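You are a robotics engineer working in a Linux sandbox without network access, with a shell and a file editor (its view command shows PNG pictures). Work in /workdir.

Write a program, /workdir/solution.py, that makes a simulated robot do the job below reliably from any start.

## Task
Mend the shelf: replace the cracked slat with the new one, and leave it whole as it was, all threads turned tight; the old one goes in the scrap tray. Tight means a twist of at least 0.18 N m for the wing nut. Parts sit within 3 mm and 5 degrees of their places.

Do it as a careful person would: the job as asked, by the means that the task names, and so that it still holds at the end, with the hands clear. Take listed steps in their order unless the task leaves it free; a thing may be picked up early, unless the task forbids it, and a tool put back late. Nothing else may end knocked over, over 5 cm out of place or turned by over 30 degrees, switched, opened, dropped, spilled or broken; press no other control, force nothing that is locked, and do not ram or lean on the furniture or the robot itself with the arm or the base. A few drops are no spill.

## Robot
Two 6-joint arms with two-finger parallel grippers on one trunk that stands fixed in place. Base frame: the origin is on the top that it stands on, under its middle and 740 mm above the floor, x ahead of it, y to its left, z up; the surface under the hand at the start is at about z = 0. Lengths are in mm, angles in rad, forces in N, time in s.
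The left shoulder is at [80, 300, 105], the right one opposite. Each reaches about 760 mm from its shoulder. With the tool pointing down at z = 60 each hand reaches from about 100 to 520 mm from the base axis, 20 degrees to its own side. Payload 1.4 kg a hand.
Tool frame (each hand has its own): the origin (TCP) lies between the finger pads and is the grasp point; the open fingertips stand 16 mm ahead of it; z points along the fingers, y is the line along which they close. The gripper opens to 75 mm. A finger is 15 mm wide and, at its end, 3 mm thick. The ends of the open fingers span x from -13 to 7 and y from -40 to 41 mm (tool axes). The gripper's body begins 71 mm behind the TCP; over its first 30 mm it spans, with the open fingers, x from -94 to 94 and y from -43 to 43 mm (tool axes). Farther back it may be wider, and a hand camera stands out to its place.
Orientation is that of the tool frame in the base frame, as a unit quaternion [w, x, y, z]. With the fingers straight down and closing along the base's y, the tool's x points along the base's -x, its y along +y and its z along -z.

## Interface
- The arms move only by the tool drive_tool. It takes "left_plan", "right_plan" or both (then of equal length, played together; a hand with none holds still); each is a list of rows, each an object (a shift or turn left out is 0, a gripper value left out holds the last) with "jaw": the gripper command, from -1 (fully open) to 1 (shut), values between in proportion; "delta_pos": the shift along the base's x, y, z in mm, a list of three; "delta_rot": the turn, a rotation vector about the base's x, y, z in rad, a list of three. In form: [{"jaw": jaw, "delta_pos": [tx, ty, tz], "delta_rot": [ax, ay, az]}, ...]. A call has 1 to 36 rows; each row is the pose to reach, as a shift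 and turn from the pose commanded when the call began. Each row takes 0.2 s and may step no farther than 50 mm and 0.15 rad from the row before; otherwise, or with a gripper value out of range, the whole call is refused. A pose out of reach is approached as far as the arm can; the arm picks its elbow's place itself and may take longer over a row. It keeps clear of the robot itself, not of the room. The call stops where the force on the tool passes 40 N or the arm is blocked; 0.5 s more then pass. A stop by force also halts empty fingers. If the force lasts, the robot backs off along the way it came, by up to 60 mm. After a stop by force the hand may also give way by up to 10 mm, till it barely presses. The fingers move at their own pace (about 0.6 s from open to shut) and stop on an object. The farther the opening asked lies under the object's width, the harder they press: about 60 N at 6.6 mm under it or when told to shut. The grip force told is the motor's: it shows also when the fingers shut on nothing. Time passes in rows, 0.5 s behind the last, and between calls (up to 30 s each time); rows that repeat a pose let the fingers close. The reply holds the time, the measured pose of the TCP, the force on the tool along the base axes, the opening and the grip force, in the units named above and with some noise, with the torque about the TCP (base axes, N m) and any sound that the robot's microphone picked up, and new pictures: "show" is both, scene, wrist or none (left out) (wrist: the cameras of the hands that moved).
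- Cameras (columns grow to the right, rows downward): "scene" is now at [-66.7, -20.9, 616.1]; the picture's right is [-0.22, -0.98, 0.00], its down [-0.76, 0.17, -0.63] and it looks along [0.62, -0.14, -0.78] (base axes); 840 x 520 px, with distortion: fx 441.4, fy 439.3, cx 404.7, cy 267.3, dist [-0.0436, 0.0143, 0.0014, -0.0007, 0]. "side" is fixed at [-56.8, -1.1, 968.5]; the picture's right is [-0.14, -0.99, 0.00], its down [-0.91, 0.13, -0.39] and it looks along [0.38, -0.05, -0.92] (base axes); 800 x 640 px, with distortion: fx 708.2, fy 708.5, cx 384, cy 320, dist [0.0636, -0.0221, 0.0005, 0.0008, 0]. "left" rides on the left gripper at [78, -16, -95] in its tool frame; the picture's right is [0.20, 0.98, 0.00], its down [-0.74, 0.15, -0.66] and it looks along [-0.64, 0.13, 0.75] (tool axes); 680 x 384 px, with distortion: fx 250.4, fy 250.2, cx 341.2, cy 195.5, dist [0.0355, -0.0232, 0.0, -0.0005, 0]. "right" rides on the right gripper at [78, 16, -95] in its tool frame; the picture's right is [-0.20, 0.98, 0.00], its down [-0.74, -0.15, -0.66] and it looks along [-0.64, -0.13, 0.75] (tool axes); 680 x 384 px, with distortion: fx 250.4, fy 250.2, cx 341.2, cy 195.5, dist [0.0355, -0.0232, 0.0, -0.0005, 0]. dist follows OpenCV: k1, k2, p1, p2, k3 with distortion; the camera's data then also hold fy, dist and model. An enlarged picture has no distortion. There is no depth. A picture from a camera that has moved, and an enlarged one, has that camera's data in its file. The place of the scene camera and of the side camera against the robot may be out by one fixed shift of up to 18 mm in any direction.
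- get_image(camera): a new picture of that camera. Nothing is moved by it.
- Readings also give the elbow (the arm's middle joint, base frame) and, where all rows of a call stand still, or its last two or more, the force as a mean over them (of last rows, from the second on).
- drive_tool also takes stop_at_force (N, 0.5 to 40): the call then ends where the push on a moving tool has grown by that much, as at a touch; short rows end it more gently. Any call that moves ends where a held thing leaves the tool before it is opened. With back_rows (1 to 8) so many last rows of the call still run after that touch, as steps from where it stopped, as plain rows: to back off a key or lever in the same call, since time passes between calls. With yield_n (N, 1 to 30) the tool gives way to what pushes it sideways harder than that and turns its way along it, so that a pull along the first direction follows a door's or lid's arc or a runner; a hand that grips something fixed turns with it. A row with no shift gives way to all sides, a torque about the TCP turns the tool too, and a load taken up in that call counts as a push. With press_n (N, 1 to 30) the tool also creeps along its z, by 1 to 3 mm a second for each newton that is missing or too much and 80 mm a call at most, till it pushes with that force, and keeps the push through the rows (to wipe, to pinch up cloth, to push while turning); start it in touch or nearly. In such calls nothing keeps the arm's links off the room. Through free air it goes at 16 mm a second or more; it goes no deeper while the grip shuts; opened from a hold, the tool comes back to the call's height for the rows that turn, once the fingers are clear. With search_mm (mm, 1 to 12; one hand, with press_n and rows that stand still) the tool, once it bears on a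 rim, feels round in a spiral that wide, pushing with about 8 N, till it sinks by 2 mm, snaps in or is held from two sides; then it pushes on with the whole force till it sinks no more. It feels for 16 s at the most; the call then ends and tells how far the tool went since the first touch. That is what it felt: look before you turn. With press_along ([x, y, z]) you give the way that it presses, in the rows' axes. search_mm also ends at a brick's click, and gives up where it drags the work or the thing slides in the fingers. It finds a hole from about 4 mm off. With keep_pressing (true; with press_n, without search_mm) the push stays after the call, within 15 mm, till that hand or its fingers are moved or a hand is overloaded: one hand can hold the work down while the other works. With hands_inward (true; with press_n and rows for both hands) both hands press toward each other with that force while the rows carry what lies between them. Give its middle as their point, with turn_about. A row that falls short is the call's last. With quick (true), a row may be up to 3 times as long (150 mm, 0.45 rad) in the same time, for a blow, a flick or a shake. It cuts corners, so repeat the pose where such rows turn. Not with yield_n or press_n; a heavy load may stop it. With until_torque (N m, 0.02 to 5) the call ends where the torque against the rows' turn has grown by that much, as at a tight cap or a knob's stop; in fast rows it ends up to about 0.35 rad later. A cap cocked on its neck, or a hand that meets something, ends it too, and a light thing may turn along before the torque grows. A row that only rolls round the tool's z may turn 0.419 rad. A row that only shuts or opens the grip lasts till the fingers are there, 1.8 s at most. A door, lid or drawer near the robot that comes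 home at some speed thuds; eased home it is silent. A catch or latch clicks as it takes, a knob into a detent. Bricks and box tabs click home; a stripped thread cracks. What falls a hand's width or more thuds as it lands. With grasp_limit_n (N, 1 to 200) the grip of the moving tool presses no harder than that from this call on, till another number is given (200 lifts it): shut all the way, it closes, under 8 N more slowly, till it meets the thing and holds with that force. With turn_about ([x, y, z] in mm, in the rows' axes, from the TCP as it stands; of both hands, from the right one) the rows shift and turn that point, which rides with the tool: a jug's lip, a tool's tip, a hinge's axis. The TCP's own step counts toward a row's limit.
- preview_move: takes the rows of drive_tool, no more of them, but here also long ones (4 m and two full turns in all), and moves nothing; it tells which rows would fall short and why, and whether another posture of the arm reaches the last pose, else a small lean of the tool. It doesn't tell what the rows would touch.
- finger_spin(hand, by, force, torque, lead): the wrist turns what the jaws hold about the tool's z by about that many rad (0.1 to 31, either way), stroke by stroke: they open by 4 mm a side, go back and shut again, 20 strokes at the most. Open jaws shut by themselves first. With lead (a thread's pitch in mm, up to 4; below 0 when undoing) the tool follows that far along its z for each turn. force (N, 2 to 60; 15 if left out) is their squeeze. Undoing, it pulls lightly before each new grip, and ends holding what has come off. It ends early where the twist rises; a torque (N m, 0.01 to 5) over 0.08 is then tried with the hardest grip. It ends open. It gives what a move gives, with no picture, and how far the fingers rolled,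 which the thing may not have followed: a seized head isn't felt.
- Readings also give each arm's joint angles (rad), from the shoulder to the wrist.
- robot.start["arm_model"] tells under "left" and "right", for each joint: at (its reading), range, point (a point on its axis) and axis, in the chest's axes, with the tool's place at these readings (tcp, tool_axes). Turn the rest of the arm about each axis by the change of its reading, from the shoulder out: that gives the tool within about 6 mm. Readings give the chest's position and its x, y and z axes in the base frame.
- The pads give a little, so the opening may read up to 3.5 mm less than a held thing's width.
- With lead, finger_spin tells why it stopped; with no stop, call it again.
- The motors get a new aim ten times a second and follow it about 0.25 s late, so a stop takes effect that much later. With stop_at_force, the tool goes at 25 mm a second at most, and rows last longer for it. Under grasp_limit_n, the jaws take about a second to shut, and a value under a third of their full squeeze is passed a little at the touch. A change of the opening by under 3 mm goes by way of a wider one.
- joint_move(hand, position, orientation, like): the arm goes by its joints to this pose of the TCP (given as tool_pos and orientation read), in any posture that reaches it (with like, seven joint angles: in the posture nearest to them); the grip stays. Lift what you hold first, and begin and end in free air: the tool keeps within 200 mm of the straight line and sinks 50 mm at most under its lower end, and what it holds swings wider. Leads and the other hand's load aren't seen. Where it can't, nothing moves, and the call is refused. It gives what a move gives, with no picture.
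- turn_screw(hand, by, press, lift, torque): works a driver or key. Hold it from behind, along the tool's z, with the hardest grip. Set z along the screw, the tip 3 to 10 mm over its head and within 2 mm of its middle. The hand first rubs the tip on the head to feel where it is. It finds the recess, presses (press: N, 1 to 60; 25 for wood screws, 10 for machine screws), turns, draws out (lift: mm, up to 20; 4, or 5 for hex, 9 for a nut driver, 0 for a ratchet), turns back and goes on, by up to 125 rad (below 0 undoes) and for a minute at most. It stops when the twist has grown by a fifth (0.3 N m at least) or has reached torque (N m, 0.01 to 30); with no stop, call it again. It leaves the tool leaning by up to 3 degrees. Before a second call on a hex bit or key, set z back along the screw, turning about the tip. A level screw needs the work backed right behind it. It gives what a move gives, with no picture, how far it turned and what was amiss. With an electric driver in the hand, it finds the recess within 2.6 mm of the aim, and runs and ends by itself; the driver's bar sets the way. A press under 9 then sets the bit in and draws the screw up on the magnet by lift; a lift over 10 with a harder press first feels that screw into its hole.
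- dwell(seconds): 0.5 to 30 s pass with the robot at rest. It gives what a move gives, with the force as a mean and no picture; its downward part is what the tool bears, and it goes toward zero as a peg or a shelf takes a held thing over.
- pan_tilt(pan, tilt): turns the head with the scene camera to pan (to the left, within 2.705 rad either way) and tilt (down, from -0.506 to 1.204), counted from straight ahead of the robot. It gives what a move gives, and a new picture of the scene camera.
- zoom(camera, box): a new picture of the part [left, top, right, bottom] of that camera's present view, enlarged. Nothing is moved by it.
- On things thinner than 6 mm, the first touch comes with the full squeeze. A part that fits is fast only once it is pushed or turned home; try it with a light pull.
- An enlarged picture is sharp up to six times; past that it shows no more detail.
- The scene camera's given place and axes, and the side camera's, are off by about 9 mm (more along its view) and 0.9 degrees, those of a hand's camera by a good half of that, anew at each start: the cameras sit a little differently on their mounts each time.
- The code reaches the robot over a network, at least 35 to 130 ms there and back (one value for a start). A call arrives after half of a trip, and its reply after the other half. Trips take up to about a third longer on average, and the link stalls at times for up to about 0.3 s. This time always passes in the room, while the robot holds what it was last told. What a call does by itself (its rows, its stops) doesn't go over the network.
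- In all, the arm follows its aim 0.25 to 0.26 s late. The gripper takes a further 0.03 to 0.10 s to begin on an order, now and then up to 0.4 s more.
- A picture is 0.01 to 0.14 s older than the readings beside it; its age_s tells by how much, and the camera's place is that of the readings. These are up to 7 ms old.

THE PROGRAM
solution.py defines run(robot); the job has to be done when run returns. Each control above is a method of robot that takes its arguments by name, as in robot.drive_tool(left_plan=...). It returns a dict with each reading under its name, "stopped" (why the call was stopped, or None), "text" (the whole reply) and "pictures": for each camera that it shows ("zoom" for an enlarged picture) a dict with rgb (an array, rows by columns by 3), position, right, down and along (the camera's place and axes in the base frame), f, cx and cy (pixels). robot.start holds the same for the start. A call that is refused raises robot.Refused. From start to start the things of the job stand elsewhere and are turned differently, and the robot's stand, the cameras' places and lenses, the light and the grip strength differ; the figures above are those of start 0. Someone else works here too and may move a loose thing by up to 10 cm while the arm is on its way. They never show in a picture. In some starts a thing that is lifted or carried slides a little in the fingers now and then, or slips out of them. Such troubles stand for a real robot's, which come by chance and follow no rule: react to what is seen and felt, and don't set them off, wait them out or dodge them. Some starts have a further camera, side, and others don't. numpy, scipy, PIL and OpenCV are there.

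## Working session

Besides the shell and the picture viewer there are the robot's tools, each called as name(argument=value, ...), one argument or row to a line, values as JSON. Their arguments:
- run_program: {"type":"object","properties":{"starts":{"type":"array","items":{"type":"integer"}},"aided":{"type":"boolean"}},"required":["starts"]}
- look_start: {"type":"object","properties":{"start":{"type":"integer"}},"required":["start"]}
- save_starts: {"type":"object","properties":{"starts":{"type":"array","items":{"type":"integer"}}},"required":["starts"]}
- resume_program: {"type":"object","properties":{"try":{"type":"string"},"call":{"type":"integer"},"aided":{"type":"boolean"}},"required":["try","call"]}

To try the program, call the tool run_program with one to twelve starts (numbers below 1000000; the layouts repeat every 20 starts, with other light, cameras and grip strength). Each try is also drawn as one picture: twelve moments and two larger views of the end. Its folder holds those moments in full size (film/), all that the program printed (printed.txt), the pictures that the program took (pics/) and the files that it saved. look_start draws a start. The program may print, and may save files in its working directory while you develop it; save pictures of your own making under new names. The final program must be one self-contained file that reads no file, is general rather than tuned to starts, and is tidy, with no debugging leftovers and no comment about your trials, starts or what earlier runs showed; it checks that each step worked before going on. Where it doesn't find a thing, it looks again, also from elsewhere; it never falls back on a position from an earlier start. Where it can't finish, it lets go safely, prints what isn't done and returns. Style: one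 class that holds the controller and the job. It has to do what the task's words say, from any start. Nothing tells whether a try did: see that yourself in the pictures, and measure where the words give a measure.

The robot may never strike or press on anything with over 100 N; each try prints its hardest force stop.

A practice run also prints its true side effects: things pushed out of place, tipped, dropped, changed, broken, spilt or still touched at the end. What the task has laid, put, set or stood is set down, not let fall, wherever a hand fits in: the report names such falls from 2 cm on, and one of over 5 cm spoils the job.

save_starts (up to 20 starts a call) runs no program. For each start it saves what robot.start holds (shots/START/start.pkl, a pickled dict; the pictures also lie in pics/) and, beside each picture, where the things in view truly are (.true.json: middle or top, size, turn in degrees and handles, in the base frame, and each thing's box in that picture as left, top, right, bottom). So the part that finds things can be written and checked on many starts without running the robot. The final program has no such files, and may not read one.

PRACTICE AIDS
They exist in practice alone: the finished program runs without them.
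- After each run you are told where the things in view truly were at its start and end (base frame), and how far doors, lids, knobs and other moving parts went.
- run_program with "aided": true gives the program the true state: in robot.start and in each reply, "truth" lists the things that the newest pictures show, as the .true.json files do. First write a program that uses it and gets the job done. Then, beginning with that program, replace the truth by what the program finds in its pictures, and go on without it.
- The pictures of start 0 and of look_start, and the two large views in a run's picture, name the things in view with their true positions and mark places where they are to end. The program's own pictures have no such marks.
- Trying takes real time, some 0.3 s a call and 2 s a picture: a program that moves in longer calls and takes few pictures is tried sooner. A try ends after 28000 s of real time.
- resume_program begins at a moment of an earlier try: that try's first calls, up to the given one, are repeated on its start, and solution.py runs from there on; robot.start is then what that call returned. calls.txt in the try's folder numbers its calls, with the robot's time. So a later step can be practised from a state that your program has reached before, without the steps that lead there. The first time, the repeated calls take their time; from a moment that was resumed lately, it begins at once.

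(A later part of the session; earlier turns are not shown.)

```bash
cd /workdir && cat src/d_handle.py
```

```text
    # ------------------------------------------------------------ choosing arms, grips and places

    @staticmethod
    def aloft(part, where):
        """The pose raised so far that the part clears the studs."""
        return raised(where, STUD_Z + (8 if part.small else 19) - underside(part, where))

    def leeway(self, arm, part, where, hand):
        """The arm's least room when it holds a part, with the hand placed so on it, at a pose and above it."""
        idle = next(other for other in self.arms if other is not arm)
        if norm(where[:2, 3] - idle.rest[:2, 3]) < 220 or norm(where[:2, 3] - apply(self.base, idle.foot)[:2]) < 220:
            return -1.0
        return min(self.room(arm, level @ hand) for level in (self.aloft(part, where), where))

    def snags(self, part, tool, gap):
        """How many points of the hand, at a pose, would be in something other than the part."""
        pieces = self.finger_bodies(tool, gap) + [body(PALM + HOUSING, tool)]
        points = np.vstack([apply(thing.pose, piece.points[::4]) for thing in pieces for piece in thing.shape])
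        return (self.clearance(points, part) < -2.5).sum()

    def handiest(self, arm, part, goal, hand, least=LEAST_ROOM):
        """The cost and pose of the best way round to lay a part, held so, at a goal."""
        options = [(np.inf, goal)]
        for turn in part.turns:
            end = leant(part, nudged(goal, np.r_[0, 0, 0, 0, 0, turn]), hand, TOPPLING)
            room = self.leeway(arm, part, end, hand)
            if room > least and self.snags(part, end @ hand, 2 * min(part.size[:2]) + SLACK) < SNAGS:
                options.append(((0.03 if part.small else 0.3) * (turn != 0) - 0.1 * room, end))
                if turn == 0:
                    break
        return min(options, key=lambda option: option[0])

    def opening_for(self, part, tool, width):
        """The cost and the opening with which the fingers get round a part; a narrow one only where it lies cramped."""
        for spared in (0, 9):
            snags = self.snags(part, tool, width + SLACK - spared)
            if snags < SNAGS + spared:
                return 0.05 * (snags + spared), width + SLACK - spared
        return np.inf, None

    def plan_move(self, part, start, goal, arms=None, leans=(*LEANS, 0, *-LEANS[::2])):
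        """The handiest arm and grip that take a part from one pose to another, or None."""
        plans = []
        for arm, hold in product(arms or self.arms, part.holds):
            for lean in leans:
                hand = hand_at(hold.point, hold.yaw, lean)
                room = self.leeway(arm, part, start, hand)
                cramp, gap = self.opening_for(part, start @ hand, hold.width) if room > LEAST_ROOM else (np.inf, None)
                cost = self.handiest(arm, part, goal, hand)[0] if gap else np.inf
                if cost < np.inf:
                    cost += (lean if lean > 0 else 0.6 - lean) + 0.007 * norm(hold.point[:2])
                    cost += cramp + 0.03 * (arm is not self.working) - 0.2 * room
                    cost += 0.15 * sum(hold is failed for failed in part.failed_holds)
                    plans.append(SimpleNamespace(cost=cost, arm=arm, hand=hand, hold=hold, gap=gap))
                    break
        return min(plans, key=lambda plan: plan.cost, default=None)

    def plan_return(self, part, start):
        """The arm and grip that take a part from a pose back to its place, or None."""
        if part.shape is NUT:
            return self.plan_move(part, start, start, [part.plan.arm], [part.plan.lean])
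        return self.plan_move(part, start, part.home)

    def blocked(self, part, tool, gap):
        """Whether the hand cannot get down to a pose, even by sliding a little along what it rubs on."""
        tips = apply(tool, [(x, s * (gap / 2 + 1), 16) for x in (-4, 3) for s in SIDES])
        slid = [tool] + [pose(rot_z(turn) @ (5, 0, 2)) @ tool for turn in ANY_TURNS[::2]]
        return self.clearance(tips, part).min() < -8 or all(self.snags(part, option, gap) >= SNAGS for option in slid)

    def rescue_grips(self, part):
        """The arms and grips that can take a part that has tumbled or lies wedged; those that rub on something cost more."""
        heading = np.arctan2(part.pose[1, 2], part.pose[0, 2]) if tumbled(part) else yaw_of(part.pose)
        for hold, lean, spared in product(part.side_holds if tumbled(part) else part.holds, TIPPING_LEANS, (0, 7)):
            point, gap = apply(part.pose, hold.point), hold.width + SLACK - spared
            depth = (point[2] - underside(part, part.pose) - 3.5 - 2 * abs(lean)) / np.cos(lean) if part.small else -6
            hand = inv(part.pose) @ hand_at(point, heading + hold.yaw, lean) @ pose((0, 0, depth * tumbled(part)))
            for arm in self.arms:
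                if self.leeway(arm, part, part.pose, hand) > LEAST_ROOM / 2 and not self.blocked(part, part.pose @ hand, gap):
                    cramp = self.snags(part, part.pose @ hand, gap) + spared
                    cost = 1.2 * (cramp >= SNAGS / 2) + 0.04 * cramp + 0.002 * norm(hold.point[:2]) + 0.05 * (arm is not self.working)
                    cost += 0.5 * sum(hold is failed for failed in part.failed_holds)
                    yield SimpleNamespace(cost=cost, arm=arm, hand=hand, hold=hold, gap=gap)

    def plan_rescue(self, part):
        """The grip and the free place with which a tumbled or wedged part is stood as nearly upright as can be."""
        options, tipping = [], part.small and tumbled(part)
        for plan in self.rescue_grips(part):
            attitudes = [hand_axes(0, lean) @ plan.hand[:3, :3].T for lean in TIPPING_LEANS] if tipping else [np.eye(3)]
            options += [(plan, pose(axes=axes)) for axes in attitudes]
        spots = list(islice(self.free_spots(part, part.pose[:3, 3], 40 if part.small else 20), 8 if part.small else 30))
        for plan, attitude in sorted(options, key=lambda option: option[0].cost + tilt_of(option[1])):
            for spot in spots:
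                goal = raised(spot @ attitude, -underside(part, attitude))
                if self.handiest(plan.arm, part, goal, inv(squared(part, inv(plan.hand))))[0] < np.inf:
                    return plan, berth(self.table, goal)
        raise Setback(f"the {part.name} lies where it cannot be gripped")

    def spacing(self, part, where):
        """How far a part at a pose is from the nearest other thing on the table."""
        others = [thing for thing in [self.frame] + self.parts + self.fixtures if thing is not part]
        return distance_to(others + [booking for booking in self.bookings if booking.part is not part], apply(where, part.points))

    def free_spots(self, part, near, margin=20):
        """Poses for a part on the table, a margin clear of everything; first those near a point and not under an arm."""
        points = np.array(list(product(range(-290, 61, 25), range(-425, 426, 25), [0])))
        cramped = sum(np.maximum(200 - norm((points - apply(self.base, arm.foot))[:, :2], axis=1), 0) for arm in self.arms)
        order = np.argsort(norm(points - near, axis=1) + 4 * cramped)
        for point, yaw in product(points[order], np.radians([0] if part.small else [0, 90, 30, -30, 60, -60])):
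            spot = pose(point, rot_z(yaw))
            if apply(inv(self.base) @ spot, part.points)[:, 0].min() > 50 and self.spacing(part, spot) > margin:
                yield spot

    def return_cost(self, part, start):
        """How awkward it is to take a part back from a pose, whichever way a nut's wings may point."""
        plans = [self.plan_return(part, start @ pose(axes=rot_z(turn))) for turn in ((0, np.pi / 2) if part.shape is NUT else (0,))]
        return max(plan.cost if plan else np.inf for plan in plans)

    def parking(self, part):
        """Free spots from which one arm can take a part back to its place; the roomy and handy ones first."""
        for margin, cost in ((35 if part.small else 20, self.return_cost(part, part.home) + 0.07), (20, np.inf)):
            spots = self.free_spots(part, np.array([-200, 0, 0]), margin)
            yield from (spot for spot in spots if self.return_cost(part, spot) < cost)

    def seat_of(self, part):
        return berth(self.frame, part.home, RAIL_Z if part.home[2, 3] < RAIL_Z else STUD_Z, slack=9, snug=True)

    def plan_stage(self, part, place):
        """The grip for a part and where to lay it: in its place or, if that takes two moves, at a stop on the way."""
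        if tumbled(part):
            return self.plan_rescue(part)
        goal = self.goal_of(place)
        plan = self.plan_move(part, part.pose, goal)
        if plan:
            return plan, place
        if self.plan_move(part, part.pose, part.pose):
            stops = (berth(self.table, spot) for spot in self.free_spots(part, (part.pose[:3, 3] + goal[:3, 3]) / 2))
            for stop in chain(stops, [self.seat_of(part)] if part is self.old_slat else []):
                plan = self.plan_move(part, part.pose, self.goal_of(stop))
                if plan and self.plan_move(part, self.goal_of(stop), goal):
                    return plan, stop
        return self.plan_rescue(part)

    def withdraw(self, but=None):
        """Takes the arms to their places of rest beside the shelf."""
        for arm in self.arms:
            if arm is not but and norm(step_between(self.tool(arm), arm.rest)[:3]) > 50:
                self.travel(arm, arm.rest, gap=OPEN)

    def engage(self, arm):
        """Gives the shelf over to one arm."""
        self.withdraw(but=arm)
        self.working = arm
        if not arm.ready:
            self.prepare(arm)

    def prepare(self, arm):
        """Learns where a hand and its camera truly are, from its fingers and from views of the shelf."""
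        side, calibrated, arm.views = np.sign(arm.foot[1]), self.calibrate_camera(arm), []
        for x, y, z, yaw in STATIONS:
            self.travel(arm, hand_at((x, y * side, z), np.radians(yaw * side), LEANS[0]), gap=OPEN)
            calibrated = calibrated or self.calibrate_camera(arm)
            if calibrated:
                arm.views += [view for view in [self.look(arm)] if view.placed]
            if len(arm.views) == 3:
                arm.ready = True
                return
        raise Setback(f"the {arm.name} hand's camera does not show the shelf")

    # ------------------------------------------------------------ handling parts

    def grasp(self, arm, part, width):
        """Shuts the fingers on a part and notes how it lies in the hand.  Their opening tells if a batten is on edge."""
        self.send(arm, [arm.aim] * 4, gap=0)
        felt = self.opening(arm) + 1
        if not (11 < felt < 33 if part.shape is BATTEN else abs(felt - width) < (3.5 if part.small else 4.5)):
            raise Setback(f"the fingers missed the {part.name}")
        arm.held, arm.width, part.seated = part, self.opening(arm), False
        arm.grip = arm.first_grip = squared(part, inv(self.tool(arm)) @ part.pose)
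        if part.shape is BATTEN and (felt < 24) != (abs(arm.grip[1, 2]) > 0.8):
            arm.grip = min((rolled(part, arm.grip, s * np.pi / 2) for s in SIDES), key=lambda grip: grip[2, 2])

    def let_go(self, arm):
        """Opens the fingers a little and rises clear, along their pads."""
        arm.held, tool = None, self.aimed(arm)
        self.send(arm, [arm.aim] * 3, gap=arm.gap or self.opening(arm) + SLACK)
        self.settle(arm, [self.eased(arm, pose(25 * unit((0, 0, 1) - tool[2, 1] * tool[:3, 1])) @ tool)], pace=8)

    def lifts(self, arm, height):
        """Pulls gently, and tells whether the held part rose from the shelf.  If not, the pull is taken back."""
        start, errors, doubt = self.tool(arm), arm.errors, arm.doubt
        self.ease(arm, [raised(start, height)])
        if self.tool(arm)[2, 3] > start[2, 3] + 0.37 * height:
            self.look(arm)
        if self.tool(arm)[2, 3] > start[2, 3] + 0.37 * height:
            return True
        arm.errors, arm.doubt = errors, doubt
        self.ease(arm, [start])
        return False

    def confirm(self, arm, part, play):
        """Notes how a part lies that is about to be gripped.  A loose one may have been moved, so it has to show."""
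        prior = spread((play, play, 0.1 + 0.1 * play), (0.2, 0.2, play))
        if not self.locate(arm, part, prior, loose=not part.seated) and not part.seated:
            raise Setback(f"the {part.name} is not where it was")

    def pick(self, part, plan):
        """Looks at a part from above and from between the fingers, grips it and lifts it a little."""
        arm = plan.arm
        part.failed_holds.append(plan.hold)
        self.engage(arm)
        self.travel(arm, raised(part.pose @ plan.hand, 45), gap=plan.gap)
        self.confirm(arm, part, 1.0 if part.seated else 2.0)
        tool = part.pose @ plan.hand
        if self.room(arm, tool) < 0 or (self.snags(part, tool, arm.gap) > 2.5 * SNAGS and self.blocked(part, tool, arm.gap)):
            raise Setback(f"the {part.name} needs another grip")
        self.reach(arm, raised(part.pose @ plan.hand, 18), 2.5)
        self.ease(arm, [part.pose @ plan.hand])
        self.confirm(arm, part, 1.0)
        if norm(step_between(self.tool(arm), part.pose @ plan.hand)[:3]) > 1.6:
            self.reach(arm, part.pose @ plan.hand)
        pulls = (14,) if self.lies_in(part, self.seat_of(part), 20) else (14, 28)
        self.grasp(arm, part, plan.hold.width)
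        if not any(self.lifts(arm, height) for height in pulls):
            arm.held = None
            raise Setback(f"the {part.name} sticks")
        arm.aim = self.reading(arm)
        part.failed_holds.clear()

    def see_grip(self, arm):
        """Finds how the held part now lies in the hand."""
        arm.grip, axes = squared(arm.held, arm.grip), self.tool(arm)[:3, :3]
        self.locate(arm, arm.held, spread((1.0, 0.2, 0.6), (0.4, 1.2, 0.4), axes), spread((5, 0.5, 3), (0.5, 6, 1), axes))
        arm.grip = inv(self.tool(arm)) @ arm.held.pose

    def carrying_pose(self, arm):
        return self.aloft(arm.held, arm.held.pose) @ inv(arm.grip)

    def hoist(self, arm):
        self.send(arm, self.path(arm, [self.eased(arm, self.carrying_pose(arm))], 6))
        self.see_grip(arm)

    def carry(self, arm, goal):
        """Carries the held part to above a goal, high enough however it hangs in the fingers."""
        upright = leant(arm.held, goal, inv(arm.grip), np.pi / 2 - TOPPLING)
        self.travel(arm, self.aloft(arm.held, upright) @ inv(arm.grip), self.carrying_pose(arm)[2, 3])
        self.see_grip(arm)

    @staticmethod
    def check_grip(arm):
        if norm(step_between(arm.first_grip, arm.grip)[3:]) > 0.12:
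            raise Setback(f"the {arm.held.name} has turned in the fingers")

    def jiggle(self, arm, where, size):
        """Rubs the held part round a pose, so that it slips over a rim that it rests on."""
        turn = 0 if arm.held.small else 0.008
        phases = np.linspace(0, 4 * np.pi, 25)[1:]
        steps = [size * np.sin(a / 4) ** 0.5 * np.array([np.cos(a), np.sin(a), 0, 0, 0, turn * np.sin(2.5 * a)]) for a in phases]
        aims = self.path(arm, [nudged(where, step) @ inv(arm.grip) for step in steps])
        self.send(arm, aims + self.shiver(arm, aims[-1])[3:])

    def drift(self, arm, goal):
        """The level shift and turn that would bring the held part over the goal.  A tipped slat belongs towards its low end."""
        self.see_grip(arm)
        step, slope = step_between(arm.held.pose, goal) * (1, 1, 0, 0, 0, 1), arm.held.pose[0, 2]
        if arm.held.shape is SLAT and abs(slope) > 0.025:
            step[0] = 5 * np.sign(slope)
        return step

    def insert(self, arm, goal):
        """Lowers the held part into a snug place, steering and jiggling it where it catches."""
        part, bias, sizes = arm.held, np.zeros(6), [9, 7, 5, 8, 6, 4, 6, 4, 3]
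        height, most = part.pose[2, 3] - goal[2, 3], np.array([12 if part.shape is SLAT else 5, 5, 0, 0, 0, 0.03])
        while True:
            wanted = -5 if height < 4 else height - 9
            self.ease(arm, [nudged(raised(goal, wanted), bias) @ inv(arm.grip)])
            height = part.pose[2, 3] - goal[2, 3]
            if height < (3 if wanted == -5 else 1.5):
                return
            if height < max(wanted + 5, 3):
                bias = np.zeros(6)
            elif sizes:
                bias = np.clip(bias + 0.8 * self.drift(arm, goal), -most, most)
                self.jiggle(arm, nudged(raised(goal, height - 6), bias), sizes.pop())
                height = part.pose[2, 3] - goal[2, 3]
            else:
                raise Setback(f"the {part.name} does not go in")

    def touch_down(self, arm, goal):
        """Lowers the held part until it rests on something, and takes most of the push off."""
        part = arm.held
        height = part.pose[2, 3] - goal[2, 3]
        for wanted in np.arange(height - 9, -32, -7):
            self.ease(arm, [raised(goal, wanted) @ inv(arm.grip)])
            height = part.pose[2, 3] - goal[2, 3]
            if height > wanted + (4.5 if height < 8 else 10):
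                break
        if height > 8:
            raise Setback(f"the {part.name} does not go down")
        self.send(arm, [raised(arm.aim, max(0, self.reading(arm)[2, 3] - arm.aim[2, 3] - 2))])

    @staticmethod
    def goal_of(place):
        return levelled(place.on.pose) @ place.offset

    def goal_in_grip(self, arm, place):
        """The pose in which the held part, as it now lies in the hand, can be laid in a place."""
        if place.snug:
            self.check_grip(arm)
        for least in (LEAST_ROOM, 0.02):
            cost, goal = self.handiest(arm, arm.held, self.goal_of(place), inv(arm.grip), least)
            if cost < np.inf:
                return goal
        raise Setback(f"the {arm.held.name} cannot reach its place in this grip")

    def place(self, arm, place):
        """Lays the held part in a place and lets it go."""
        part = arm.held
        self.hoist(arm)
        self.carry(arm, self.goal_in_grip(arm, place))
        if place.on is self.tray:
            if not self.spot(arm, self.tray, self.tray.pose):
                raise Setback("the scrap tray is not where it was")
            self.carry(arm, self.goal_in_grip(arm, place))
        goal = self.goal_in_grip(arm, place)
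        above = raised(goal, max(place.rim - goal[2, 3], 0) + 4)
        self.reach(arm, raised(above, 6) @ inv(arm.grip), np.inf, pace=15)
        if place.snug:
            self.see_grip(arm)
            self.check_grip(arm)
            self.reach(arm, above @ inv(arm.grip), 1.2, pace=12)
            self.insert(arm, goal)
        else:
            self.touch_down(arm, goal)
        self.let_go(arm)
        part.pose = leant(part, part.pose, inv(arm.grip), -TOPPLING)
        if not self.locate(arm, part, spread((1.5, 1.5, 0.6), (0.4, 0.4, 1.5))):
            raise Setback(f"the {part.name} does not lie as it was laid")

    def empty_hand(self):
        """Lays down what the working hand still holds, on a free spot near by, and rises clear."""
        arm, part, tried = self.working, self.working.held, []
        for spot in self.free_spots(part, part.pose[:3, 3]) if part else ():
            if arm.held is None or len(tried) == 3:
                break
            if all(norm(spot[:3, 3] - other) > 80 for other in tried) and self.handiest(arm, part, spot, inv(arm.grip))[0] < np.inf:
                tried.append(spot[:3, 3])
                try:
                    if underside(part, part.pose) < STUD_Z and not self.lifts(arm, 12):
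                        break
                    return self.place(arm, berth(self.table, spot))
                except Setback as setback:
                    print(f"While freeing the hand: {setback}.")
        if arm.held is not None:
            self.ease(arm, [raised(self.tool(arm), -max(0, self.clearance(apply(part.pose, part.points), part).min()))])
        return self.let_go(arm)

    def move(self, part, place):
        """Takes a part one stage towards a place and tells whether that went well.  If not, it finds the part again."""
        plan, stage = (None, place) if self.working.held else self.plan_stage(part, place)
        try:
            if plan:
                self.pick(part, plan)
            self.place(self.working, stage)
            laid = True
        except Setback as setback:
            print(f"Looking again: {setback}.")
            laid = part.seated = False
            self.empty_hand()
            self.search(part)
        if stage.on is self.tray:
            self.search(self.tray)
        return laid

    def lies_in(self, part, place, play=8.0):
        """Whether a part lies in a place, level and at the right height within the play."""
        miss = inv(self.goal_of(place)) @ part.pose
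        turn = 0 if part.small else abs(wrap(yaw_of(miss), np.pi))
        level = abs(miss[2, 3]) < play and tilt_of(miss) < min(0.09, (play + 1) / max(part.size))
        return level and norm(miss[:2, 3]) < place.slack and turn * max(part.size) < place.slack + 1

    def bring(self, part, place):
        """Moves a part until it lies in a place.  That has to be both felt and seen or, after three tries, either."""
        for attempt in range(ATTEMPTS):
            signs = self.move(part, place), not place.snug or self.lies_in(part, place, 3.2)
            if self.lies_in(part, place) and (all(signs) or (attempt > 2 and any(signs))):
                return
        raise Setback(f"the {part.name} does not get to its place")

    def is_parked(self, part):
        """Whether a part stands on the open table, ready to be taken back to its place."""
        standing = part is not self.working.held and part.pose[2, 3] < 7 and tilt_of(part.pose) < (0.25 if part.small else 0.06)
        return standing and self.spacing(part, part.pose) > 10 and self.plan_return(part, part.pose) is not None

    def set_aside(self, part):
        """Parks a part on the table, unless it is parked already; each try goes to another spot."""
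        spots = islice(self.parking(part), ATTEMPTS)
        while not self.is_parked(part):
            spot = next(spots, None)
            if spot is None:
                raise Setback(f"the {part.name} cannot be laid aside")
            self.move(part, berth(self.table, spot))
        self.bookings = [booking for booking in self.bookings if booking.part is not part]
```

```bash
cd /workdir && cat src/c_look.py src/e_nut.py
```

```text
    # ------------------------------------------------------------ looking

    @staticmethod
    def finger_bodies(tool, gap):
        return [body(FINGERS[s], tool @ pose((0, s * gap / 2, 0))) for s in SIDES]

    def hand_bodies(self, arm):
        return self.finger_bodies(self.tool(arm), self.opening(arm)) + [body(PALM, self.tool(arm))]

    def arm_bodies(self, arm):
        joints = self.posture(arm, self.reading(arm)).places[:5]
        return [body(LINK, pose(point)) for a, b in zip(joints, joints[1:]) for point in np.linspace(a, b, 6)]

    def landmarks(self):
        return [self.frame] + [part for part in self.parts if part.seated]

    def scenery(self, subjects):
        return [thing for thing in [self.frame, self.table] + self.parts if all(thing is not subject for subject in subjects)]

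    def bystanders(self, subjects):
        """Everything but the subjects: what may hide them or show behind them."""
        return self.scenery(subjects) + [piece for arm in self.arms for piece in self.hand_bodies(arm)]

    def clearance(self, points, part):
        """How high points are over whatever, other than the part, lies under them."""
        return cast(ZENITH, unit(points - ZENITH), self.scenery([part]) + self.fixtures)[0] - norm(points - ZENITH, axis=1)

    def hand_picture(self, arm, point=None, enlarged=1.0):
        """A new view of a hand's camera, truly placed, enlarged round a point."""
        lens = arm.lens
        lens.pose = self.tool(arm) @ arm.mount
        if enlarged == 1.0:
            view = view_of(self.robot.get_image(camera=arm.name)["pictures"][arm.name])
        else:
            half = lens.size / enlarged / 2
            middle = np.clip(project(lens, point), half, lens.size - half)
            box = [int(edge) for edge in np.r_[middle - half, middle + half].round()]
            view = view_of(self.robot.zoom(camera=arm.name, box=box)["pictures"]["zoom"])
        view.pose = lens.pose
        return view

    def overviews(self):
        """New views of the table from the head, turned this way and that, and from the side camera if there is one."""
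        for pan in (0.0, -0.45, 0.45):
            yield view_of(self.robot.pan_tilt(pan=pan, tilt=0.95)["pictures"]["scene"])
        if "side" in self.robot.start["pictures"]:
            yield view_of(self.robot.get_image(camera="side")["pictures"]["side"])

    def calibrate_camera(self, arm):
        """Finds how the hand's camera truly sits, from the outline of the open fingers."""
        tool = self.tool(arm)
        view = self.hand_picture(arm, apply(tool, (0, 0, -15)), 1.6)
        fingers = [body(finger.shape[:3], finger.pose) for finger in self.finger_bodies(tool, self.opening(arm))]
        fit = best_fit(view, fingers, [], tool[:3, 3], spread(8, (0.6, 0.3, 0.6), tool[:3, :3]), True)
        if fit.share > 0.55:
            arm.mount = inv(nudged(tool, fit.step)) @ view.pose
        return fit.share > 0.55

    def look(self, arm, point=None, enlarged=1.0):
        """Takes a picture with the hand's camera and learns from the shelf in it where the hand truly is."""
        reading = self.reading(arm)
        travel = step_between(arm.last_look, reading)
        memory = 0.8 * np.exp(-norm(travel[:3]) / 100 - norm(travel[3:]))
        fading = np.r_[np.ones(len(ERROR_SIGMA)), np.full(6, memory)]
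        arm.errors, arm.last_look = arm.errors * fading, reading
        arm.doubt = arm.doubt * np.outer(fading, fading) + np.diag(np.r_[0 * ERROR_SIGMA, PLAY_SIGMA] ** 2) * (1 - memory ** 2)
        view, terms = self.hand_picture(arm, point, enlarged), self.error_terms(arm, reading)
        prior, marks = terms @ arm.doubt @ terms.T, self.landmarks()
        arguments = view, marks, self.bystanders(marks), self.tool(arm)[:3, 3]
        fit = best_fit(*arguments, prior + spread(0.5, 0.1), np.trace(prior[:3, :3]) > 9)
        if fit.share < 0.5:
            fit = max(fit, best_fit(*arguments, prior + spread(3, 0.7), True), key=lambda f: f.count)
        view.placed = fit.count > 60 and fit.share > (0.42 if fit.count < 250 else 0.3)
        if view.placed:
            information = inv(inv(fit.information + 1e-3 * inv(prior)) + spread(0.1, 0.05))
            arm.doubt = inv(inv(arm.doubt) + terms.T @ information @ terms)
            arm.errors = arm.errors - arm.doubt @ terms.T @ information @ fit.step
            view.pose = self.tool(arm) @ arm.mount
        view.doubt, view.hand = terms @ arm.doubt @ terms.T, self.hand_bodies(arm)
        if arm.held is not None:
            arm.held.pose = self.tool(arm) @ arm.grip
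        return view

    def rival_fits(self, arm, view, part, wider):
        """Fits of a part farther from where it is thought to be; a held part may have swung between the pads."""
        others, tool = self.bystanders([part]), self.tool(arm)
        angles = np.arange(-0.8, 0.81, 0.1) if part is arm.held else ()
        swung = [pivoted(part.pose, apply(tool, (0, 0, PAD)), tool[:3, 1] * angle) for angle in angles]
        fits = [fit_shape(view, part.shape, guess, others, 0.36 * wider) for guess in swung]
        return fits + [fit_shape(view, part.shape, part.pose, others, wider, True)]

    def outdoes(self, part, rival, fit):
        """Whether a rival fit is clearly better than a fit, possible and, for a long part at rest, truly another."""
        apart = norm(apply(rival.pose, part.points) - apply(fit.pose, part.points), axis=1).max()
        another = part.small or part is self.working.held or fit.share < part.likely or apart > 8.5
        better = rival.share > max(part.sure, fit.share + 0.15) and rival.count > max(20, 0.8 * fit.count)
        return better and another and not self.sunk(part, rival.pose)

    def locate(self, arm, part, prior, wider=None, loose=False):
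        """Tells whether the hand's camera shows a part within the prior or, clearly better, near it; notes its pose."""
        point = apply(part.pose, (0, 0, 8))
        view = self.look(arm, point, 2.0 if part.small and distance_to([self.frame], [point]) == 0 else 1.0)
        if wider is None:
            prior, wider = prior + view.doubt, 25 * prior + view.doubt
        if part.small:
            view = self.hand_picture(arm, point, 3.5)
        others = self.bystanders([part])
        fit = fit_shape(view, part.shape, part.pose, others, prior)
        if fit.share < 0.8:
            rivals = [rival for rival in self.rival_fits(arm, view, part, wider) if self.outdoes(part, rival, fit)]
            fit = max(rivals, key=lambda rival: rival.share, default=fit)
        if loose and not part.small:
            fit = fit_ends(view, part, fit, others, prior)
        found = fit.share > part.likely and fit.count > 20
        if found:
            part.pose = fit.pose
        return found

    # ------------------------------------------------------------ searching

    def fallen(self, part, where):
        """The pose in which a part comes to rest when it drops straight down; a long one tips on what lies under it."""
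        if part.shape is NUT and norm(where[:2, 3] - part.home[:2, 3]) < 10 and tilt_of(where) < 0.6:
            return pose((*part.home[:2, 3], np.clip(where[2, 3], COLLAR_Z, THREAD_Z)), where[:3, :3])
        if part.small or tumbled(part, where):
            return raised(where, -self.clearance(apply(where, part.points), part).min())
        level, sole = levelled(where), part.points[part.points[:, 2] < 0.1] * (1 - 3 / part.size)
        rise, along, across = linprog((1, 0, 0), -np.c_[np.ones(len(sole)), sole[:, :2]], self.clearance(apply(level, sole), part),
                                      bounds=[(None, None), (-0.6, 0.6), (-0.6, 0.6)]).x
        return level @ pose((0, 0, rise), rot((across, -along, 0)))

    def sunk(self, part, where):
        """Whether a part is long and would, at a pose, run through something that stands on the table."""
        sole = np.maximum(apply(where, grid((0, 0), part.size[:2] - 5, 3, 0).reshape(-1, 3)), (-np.inf, -np.inf, 0))
        return not part.small and np.mean(self.clearance(sole, part) < -6) > 0.08

    def surroundings(self):
        return self.fixtures + [link for arm in self.arms for link in self.arm_bodies(arm)]

    def on_table(self, view, part, region):
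        """A score and a pose for the likeliest place of a flat part on the table."""
        others, yaws = self.bystanders([part, self.table]) + self.surroundings(), yaw_of(part.pose) + np.radians(np.arange(-90, 90, 6))
        return find_flat(view, [body(part.shape, pose())], part.size, region, yaws, others)

    def believable(self, view, part, fit):
        """Whether a fit surely shows a part: whole, lying on something, and not another known thing."""
        twins = [other for other in self.parts if other is not part and other.shape is part.shape]
        return (fit.share > part.sure and fit.count > 20 and not self.sunk(part, fit.pose)
                and self.clearance(apply(fit.pose, part.points), part).min() < (12 if part.shape is NUT else 8)
                and in_picture(view, project(view, apply(fit.pose, part.points))).mean() > (0.9 if part.small else 0.6)
                and all(norm(twin.pose[:2, 3] - fit.pose[:2, 3]) > 15 for twin in twins)
                and stands_out(view, body(part.shape, fit.pose), self.bystanders([part]), 0.5 if part.small else 0.12))

    def choose_pose(self, view, part, guesses, prior):
        """Tells whether a part shows near one of the guessed poses, the likeliest first; notes its pose."""
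        others = self.bystanders([part])
        near = [fit_shape(view, part.shape, guess, others, prior) for guess in guesses]
        best = sorted(range(1, len(guesses)), key=lambda k: -near[k].share)[:5]
        fits = [fit_shape(view, part.shape, guesses[k], others, prior, True) for k in [0] + best] + ([] if part.small else near)
        extent = 0.2 * (part.shape is BATTEN)
        for fit in sorted(fits, key=lambda option: 0.05 * tilt_of(option.pose) - option.share - extent * np.log1p(option.count)):
            if self.believable(view, part, fit):
                part.pose = (fit if part.small else fit_ends(view, part, fit, others, prior)).pose
                return True
        return False

    def mislaid(self, part, place):
        """Poses in which a long part may have missed its seat: a batten on its stud or beside its rail, a slat on the rails."""
        if part.shape is BATTEN:
            side = np.sign(part.home[0, 3])
            beside = [rolled(part, pose((side * x, 0, z)), side * roll) for x, z, roll in BESIDE_STUD]
            return beside + [pivoted(levelled(place, STUD_Z), np.r_[part.home[:2, 3], STUD_Z], (s * 0.17, 0, 0)) for s in SIDES]
        shifts = [(x, 0, 0) for x in (-75, -30, 30, 75)] + list(product((-8, 0, 8), (-7, 7), [0]))
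        return [self.fallen(part, part.home @ pose(shift)) for shift in shifts]

    def spot_long(self, view, part, place):
        """Tells whether a long part shows in its seat, on the table near a place, or on whatever lies at that place."""
        off_seat = norm(place[:2, 3] - part.home[:2, 3])
        if off_seat < 30:
            fit = fit_shape(view, part.shape, part.home, self.bystanders([part]), spread(0.5, 0.1))
            if fit.share > 0.7 and self.believable(view, part, fit):
                part.pose = fit.pose
                return True
        score, flat = self.on_table(view, part, (place[:2, 3], (240, 240)))
        if score > 0.5 and flat[0, 3] < STUD_X and self.choose_pose(view, part, [flat], spread((7, 7, 0.3), (0.2, 0.2, 3)) + view.doubt):
            return True
        dropped = [place, flat] + [rolled(part, levelled(guess), np.pi / 2) for guess in (place, flat) if part.shape is BATTEN]
        guesses = [self.fallen(part, guess) for guess in dropped] + (self.mislaid(part, place) if off_seat < 110 else [])
        return self.choose_pose(view, part, guesses, spread((12, 12, 3), (4, 4, 7)))

    def spot_small(self, arm, view, part, place):
        """Tells whether a small part shows, either way up, at a place or where the view has something unexplained."""
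        eye, middle = view.pose[:3, 3], np.array([0, 0, 0.4 * part.size[2]])
        strange = strange_spots(view, self.bystanders([part]), 8)
        strange = strange[cast(eye, unit(strange - eye), self.surroundings())[2] < 0][:5]
        attitudes = [rot_z(yaw_of(place) + yaw) for yaw in np.radians(np.arange(0, 180 if part.shape is NUT else 1, 30))]
        attitudes += [rot_z(yaw) @ tumble for yaw in np.radians(np.arange(0, 360, 30)) for tumble in part.tumbles]
        for point in [apply(self.fallen(part, place), middle), *sorted(strange, key=lambda p: norm(p - place[:3, 3]))]:
            guesses = [self.fallen(part, pose(point, axes) @ pose(-middle)) for axes in attitudes]
            if self.choose_pose(self.hand_picture(arm, point, 3.5), part, guesses, spread((7, 7, 3), (4, 4, 12))):
                return True
        return False

    def spot_tray(self, view, tray, place):
        """Tells whether the tray's colour shows near a place; notes its pose if that is clear, or new."""
        score, flat = self.on_table(view, tray, (place[:2, 3], (260, 240)))
        if score > (0.8 if norm(flat[:3, 3] - tray.pose[:3, 3]) < 18 else tray.sure):
            tray.pose = flat
        return score > tray.sure

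    def spot(self, arm, part, place):
        """Tells whether a part shows anywhere near a place in the hand's view; notes its pose."""
        view = self.look(arm)
        if part.shape is TRAY:
            return self.spot_tray(view, part, place)
        return self.spot_small(arm, view, part, place) if part.small else self.spot_long(view, part, place)

    def likely_places(self, part):
        """Where to look for a part: where it last was, where the overviews show its like, then all over the table."""
        if any(part is known for known in self.parts):
            yield from part.trail + [part.pose]
        if not part.small:
            self.withdraw()
            for view in self.overviews():
                view.pose = self.head @ view.pose
                score, guess = self.on_table(view, part, ((-30, 0), (320, 560)))
                if score > 0.3:
                    yield guess
        points = sorted(product((30, -160), (0, -170, -340, 170, 340), [0]), key=lambda point: norm(point - part.pose[:3, 3]))
        yield from map(pose, points)

    def hover_poses(self, arm, part, point, yaw):
        """Poses from which the hand's camera sees a part at a point, from three sides, clear of the fingers."""
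        bearing, broadside = self.bearing(arm, point), yaw + np.pi / 2 * (part.size[0] > part.size[1])
        for heading in bearing + wrap(broadside - bearing + np.radians(np.roll([0, 60, -60], len(part.failed_holds) // 2)), np.pi):
            options = [pose(point, rot(rot_z(bearing) @ (0, -lean, 0)) @ hand_axes(heading, 0)) @ pose((0.42 * height - 40, 0, -height))
                       for height in ((104, 75) if part.small else (170, 135, 104, 75)) for lean in np.radians([0, 10, 20, 30, -15, -30])]
            yield from [tool for tool in options if self.room(arm, tool) > LEAST_ROOM][:1]

    def hover(self, part, place, leads=2):
        """Tells whether a part shows from any side when a hand hovers over a place; notes its pose.

        What shows far off is only a lead, and is looked at again from above.
        """
        point, last = np.clip(place[:3, 3], (-260, -420, RAIL_Z), (BACK_X, 420, RAIL_Z)), part.pose
        arm = min(self.arms, key=lambda a: norm(point - apply(self.base, a.foot)) - 60 * (a is self.working))
        for tool in self.hover_poses(arm, part, point, yaw_of(place)):
            self.engage(arm)
            self.travel(arm, tool, gap=OPEN)
            if self.spot(arm, part, place):
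                if norm(part.pose[:2, 3] - place[:2, 3]) < 45:
                    return True
                lead, part.pose = part.pose, last
                if leads and self.hover(part, lead, leads - 1):
                    return True
        return False

    def search(self, part, places=None):
        """Finds a part by hovering over one likely place after another."""
        tried = []
        for place in places or self.likely_places(part):
            if all(norm(place[:2, 3] - other) > 30 for other in tried):
                tried.append(place[:2, 3])
                if self.hover(part, place):
                    part.trail = []
                    return
        if part.small and distance_to([self.frame], [part.pose[:3, 3]]) == 0:
            part.pose = pose(np.clip(part.pose[:3, 3], (-60, -120, 0), (60, 120, 0)))
        raise Setback(f"the {part.name} is not to be found")

    # ------------------------------------------------------------ turning the wing nuts

    def plan_turning(self, nut):
        """The arm, lean and range of the hand's yaw for work on a nut on its stud."""
        yaws, plans = np.radians(np.arange(-115, 116, 5)), []
        for arm, lean in product(self.arms, LEANS):
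            points = [apply(nut.home, (0, 0, z)) for z in (6, 28)]
            usable = [yaw for yaw in yaws if all(self.room(arm, hand_at(point, yaw, lean)) > LEAST_ROOM for point in points)]
            if len(usable) > 12:
                span = usable[-1] - usable[0]
                cost = lean + 3 * max(0, 1.9 - span) - 0.1 * span
                plans.append(SimpleNamespace(cost=cost, arm=arm, lean=lean, middle=usable[0] + span / 2, span=span))
        if not plans:
            raise Setback("a wing nut is out of reach")
        return min(plans, key=lambda plan: plan.cost)

    def see_nut(self, arm, nut):
        """Tells whether a nut sits squarely on its stud; notes how high, and how its wings stand."""
        seat = np.r_[nut.home[:2, 3], np.clip(nut.pose[2, 3], COLLAR_Z, THREAD_Z)]
        view, others = self.look(arm, seat + (0, 0, 8), 2.2), self.bystanders([nut])
        near = product((0, -2.5, 2.5), np.radians([0, 20, -20, 40, -40, 60, -60, 80, -80]), (0.4, 1.2))
        for rise, turn, play in chain(near, product([0], np.radians([0, 30, -30, 60, -60, 90]), [2.5])):
            guess = pose(seat + (0, 0, rise), rot_z(yaw_of(nut.pose) + turn))
            fit = fit_shape(view, NUT, guess, others, spread((play, play, max(0.8, play - 0.5)), (0.3, 0.3, 8)), play > 2)
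            if fit.share > nut.sure:
                nut.pose = fit.pose
                return True
        return False

    def on_stud(self, nut, plan):
        """Looks from above whether a nut is on its stud; if it is not, finds where it is."""
        for yaw in plan.middle + plan.span * np.array([0, 0.3]):
            if norm(nut.pose[:2, 3] - nut.home[:2, 3]) > 15:
                break
            self.engage(plan.arm)
            self.travel(plan.arm, hand_at(apply(nut.home, (0, 0, 40)), yaw, plan.lean), gap=WING_GAP)
            if self.see_nut(plan.arm, nut):
                return True
            self.search(nut)
        return False

    @staticmethod
    def screwing(nut, tool, angle, pitch=PITCH):
        """Tool poses that turn about the nut's axis and follow its thread."""
        axis, angles = pose(nut.pose[:3, 3]), np.linspace(0, angle, int(abs(angle) / 0.13) + 2)[1:]
        return [axis @ pose((0, 0, pitch * a / (2 * np.pi)), rot_z(a)) @ inv(axis) @ tool for a in angles]

    def grip_on_stud(self, nut, plan, way):
        """Grips a nut, by its hub or its wings, for the longest stroke that way.  Returns that stroke."""
        arm, first, wings = plan.arm, plan.middle - way * plan.span / 2, None
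        for _ in range(4):
            if wings is None or abs(wrap(yaw_of(nut.pose) - wings)) > 0.1:
                wings = yaw_of(nut.pose)
                lost, hold = min(((max((way * (wings + hold.yaw - first) + 0.1) % (2 * np.pi) - 0.1, 0), hold)
                                  for hold in HUB_HOLDS + WING_HOLDS), key=lambda option: option[0])
            elif norm(apply(self.tool(arm), (0, 0, PAD)) - nut.pose[:3, 3] - hold.point) < 3:
                break
            start = hand_at(nut.pose[:3, 3] + hold.point, first + way * lost, plan.lean)
            self.settle(arm, self.screwing(nut, self.aimed(arm), self.turn_between(arm, self.aimed(arm), start), 0) + [start])
            arm.aim = self.reading(arm)
            if not self.see_nut(arm, nut):
                raise Setback("the wing nut does not show on its stud")
        self.grasp(arm, nut, hold.width)
        return way * (plan.span - lost)

    def twist(self, arm, angle, **options):
        return self.send(arm, self.path(arm, self.screwing(arm.held, self.tool(arm), angle)), **options)

    def release_nut(self, arm):
        arm.held = None
        self.send(arm, [arm.aim] * 3, gap=WING_GAP)

    def work_nut(self, nut, plan, way, turn):
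        """Grips a nut and turns it, stroke after stroke.  Tells whether a turn ended the work, or the nut left its stud."""
        for _ in range(ATTEMPTS):
            if not self.on_stud(nut, plan):
                return False
            try:
                for _ in range(45):
                    if turn(self.grip_on_stud(nut, plan, way)):
                        return True
                    self.release_nut(plan.arm)
                break
            except Setback as setback:
                print(f"Looking again: {setback}.")
                self.release_nut(plan.arm)
        raise Setback("a wing nut does not turn as it should")

    def unscrew(self, nut, plan):
        """Turns a nut until it comes off, as a rule in the hand."""
        strokes = []

        def turn(stroke):
            self.twist(plan.arm, stroke)
            strokes.append(stroke)
            height = max(nut.pose[2, 3], COLLAR_Z + PITCH * sum(strokes) / (2 * np.pi))
            return height > THREAD_Z - 0.3 and self.lifts(plan.arm, 9)

        self.work_nut(nut, plan, 1, turn)

    def start_nut(self, nut, plan):
        """Sets a nut on its stud and turns it under a light push until the thread holds it."""
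        arm, grip = plan.arm, self.plan_return(nut, nut.pose)
        self.pick(nut, grip)
        self.hoist(arm)
        goal = pose((*nut.home[:2, 3], THREAD_Z), rot_z(plan.middle + plan.span / 2 - grip.hold.yaw))
        for size in (4, 5, 6, 7):
            self.check_grip(arm)
            self.carry(arm, goal)
            self.check_grip(arm)
            self.reach(arm, raised(goal, 4.5) @ inv(arm.grip), 1.2)
            self.ease(arm, [raised(goal, -5) @ inv(arm.grip)])
            self.jiggle(arm, nudged(raised(goal, -5), 0.8 * self.drift(arm, goal)), size)
            self.ease(arm, self.screwing(nut, raised(self.tool(arm), -5), -plan.span))
            if not self.lifts(arm, 9):
                return self.release_nut(arm)
        raise Setback("the wing nut does not take the thread")

    def tighten(self, nut, plan):
        """Runs a nut down, then turns it by small steps until the twist is well over what is asked."""
        arm, running, stops = plan.arm, [0.1], []

        def turn(stroke):
            if stops and stops[-1] < COLLAR_Z + 2.5:
                return self.draw_tight(arm, stroke, np.median(running) + 2 * TIGHT)
            if "torque" in (self.twist(arm, stroke, until_torque=0.25) or ""):
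                stops.append(nut.pose[2, 3])
            else:
                running.append(self.torque(arm))
            return len(stops) > 4

        if not self.work_nut(nut, plan, -1, turn):
            raise Setback("the wing nut came off its stud")
        self.release_nut(arm)
        if not self.on_stud(nut, plan) or nut.pose[2, 3] > COLLAR_Z + 1.8 or len(stops) > 4:
            raise Setback("the wing nut binds before it is down")

    def draw_tight(self, arm, stroke, torque):
        """Tells whether the held nut withstood that torque within the stroke."""
        for _ in range(int(abs(stroke) / 0.05)):
            self.send(arm, self.path(arm, self.screwing(arm.held, self.aimed(arm), -0.05)) * 3)
            if self.torque(arm) > torque:
                self.send(arm, self.path(arm, [self.tool(arm)]))
                return True
        return False
```

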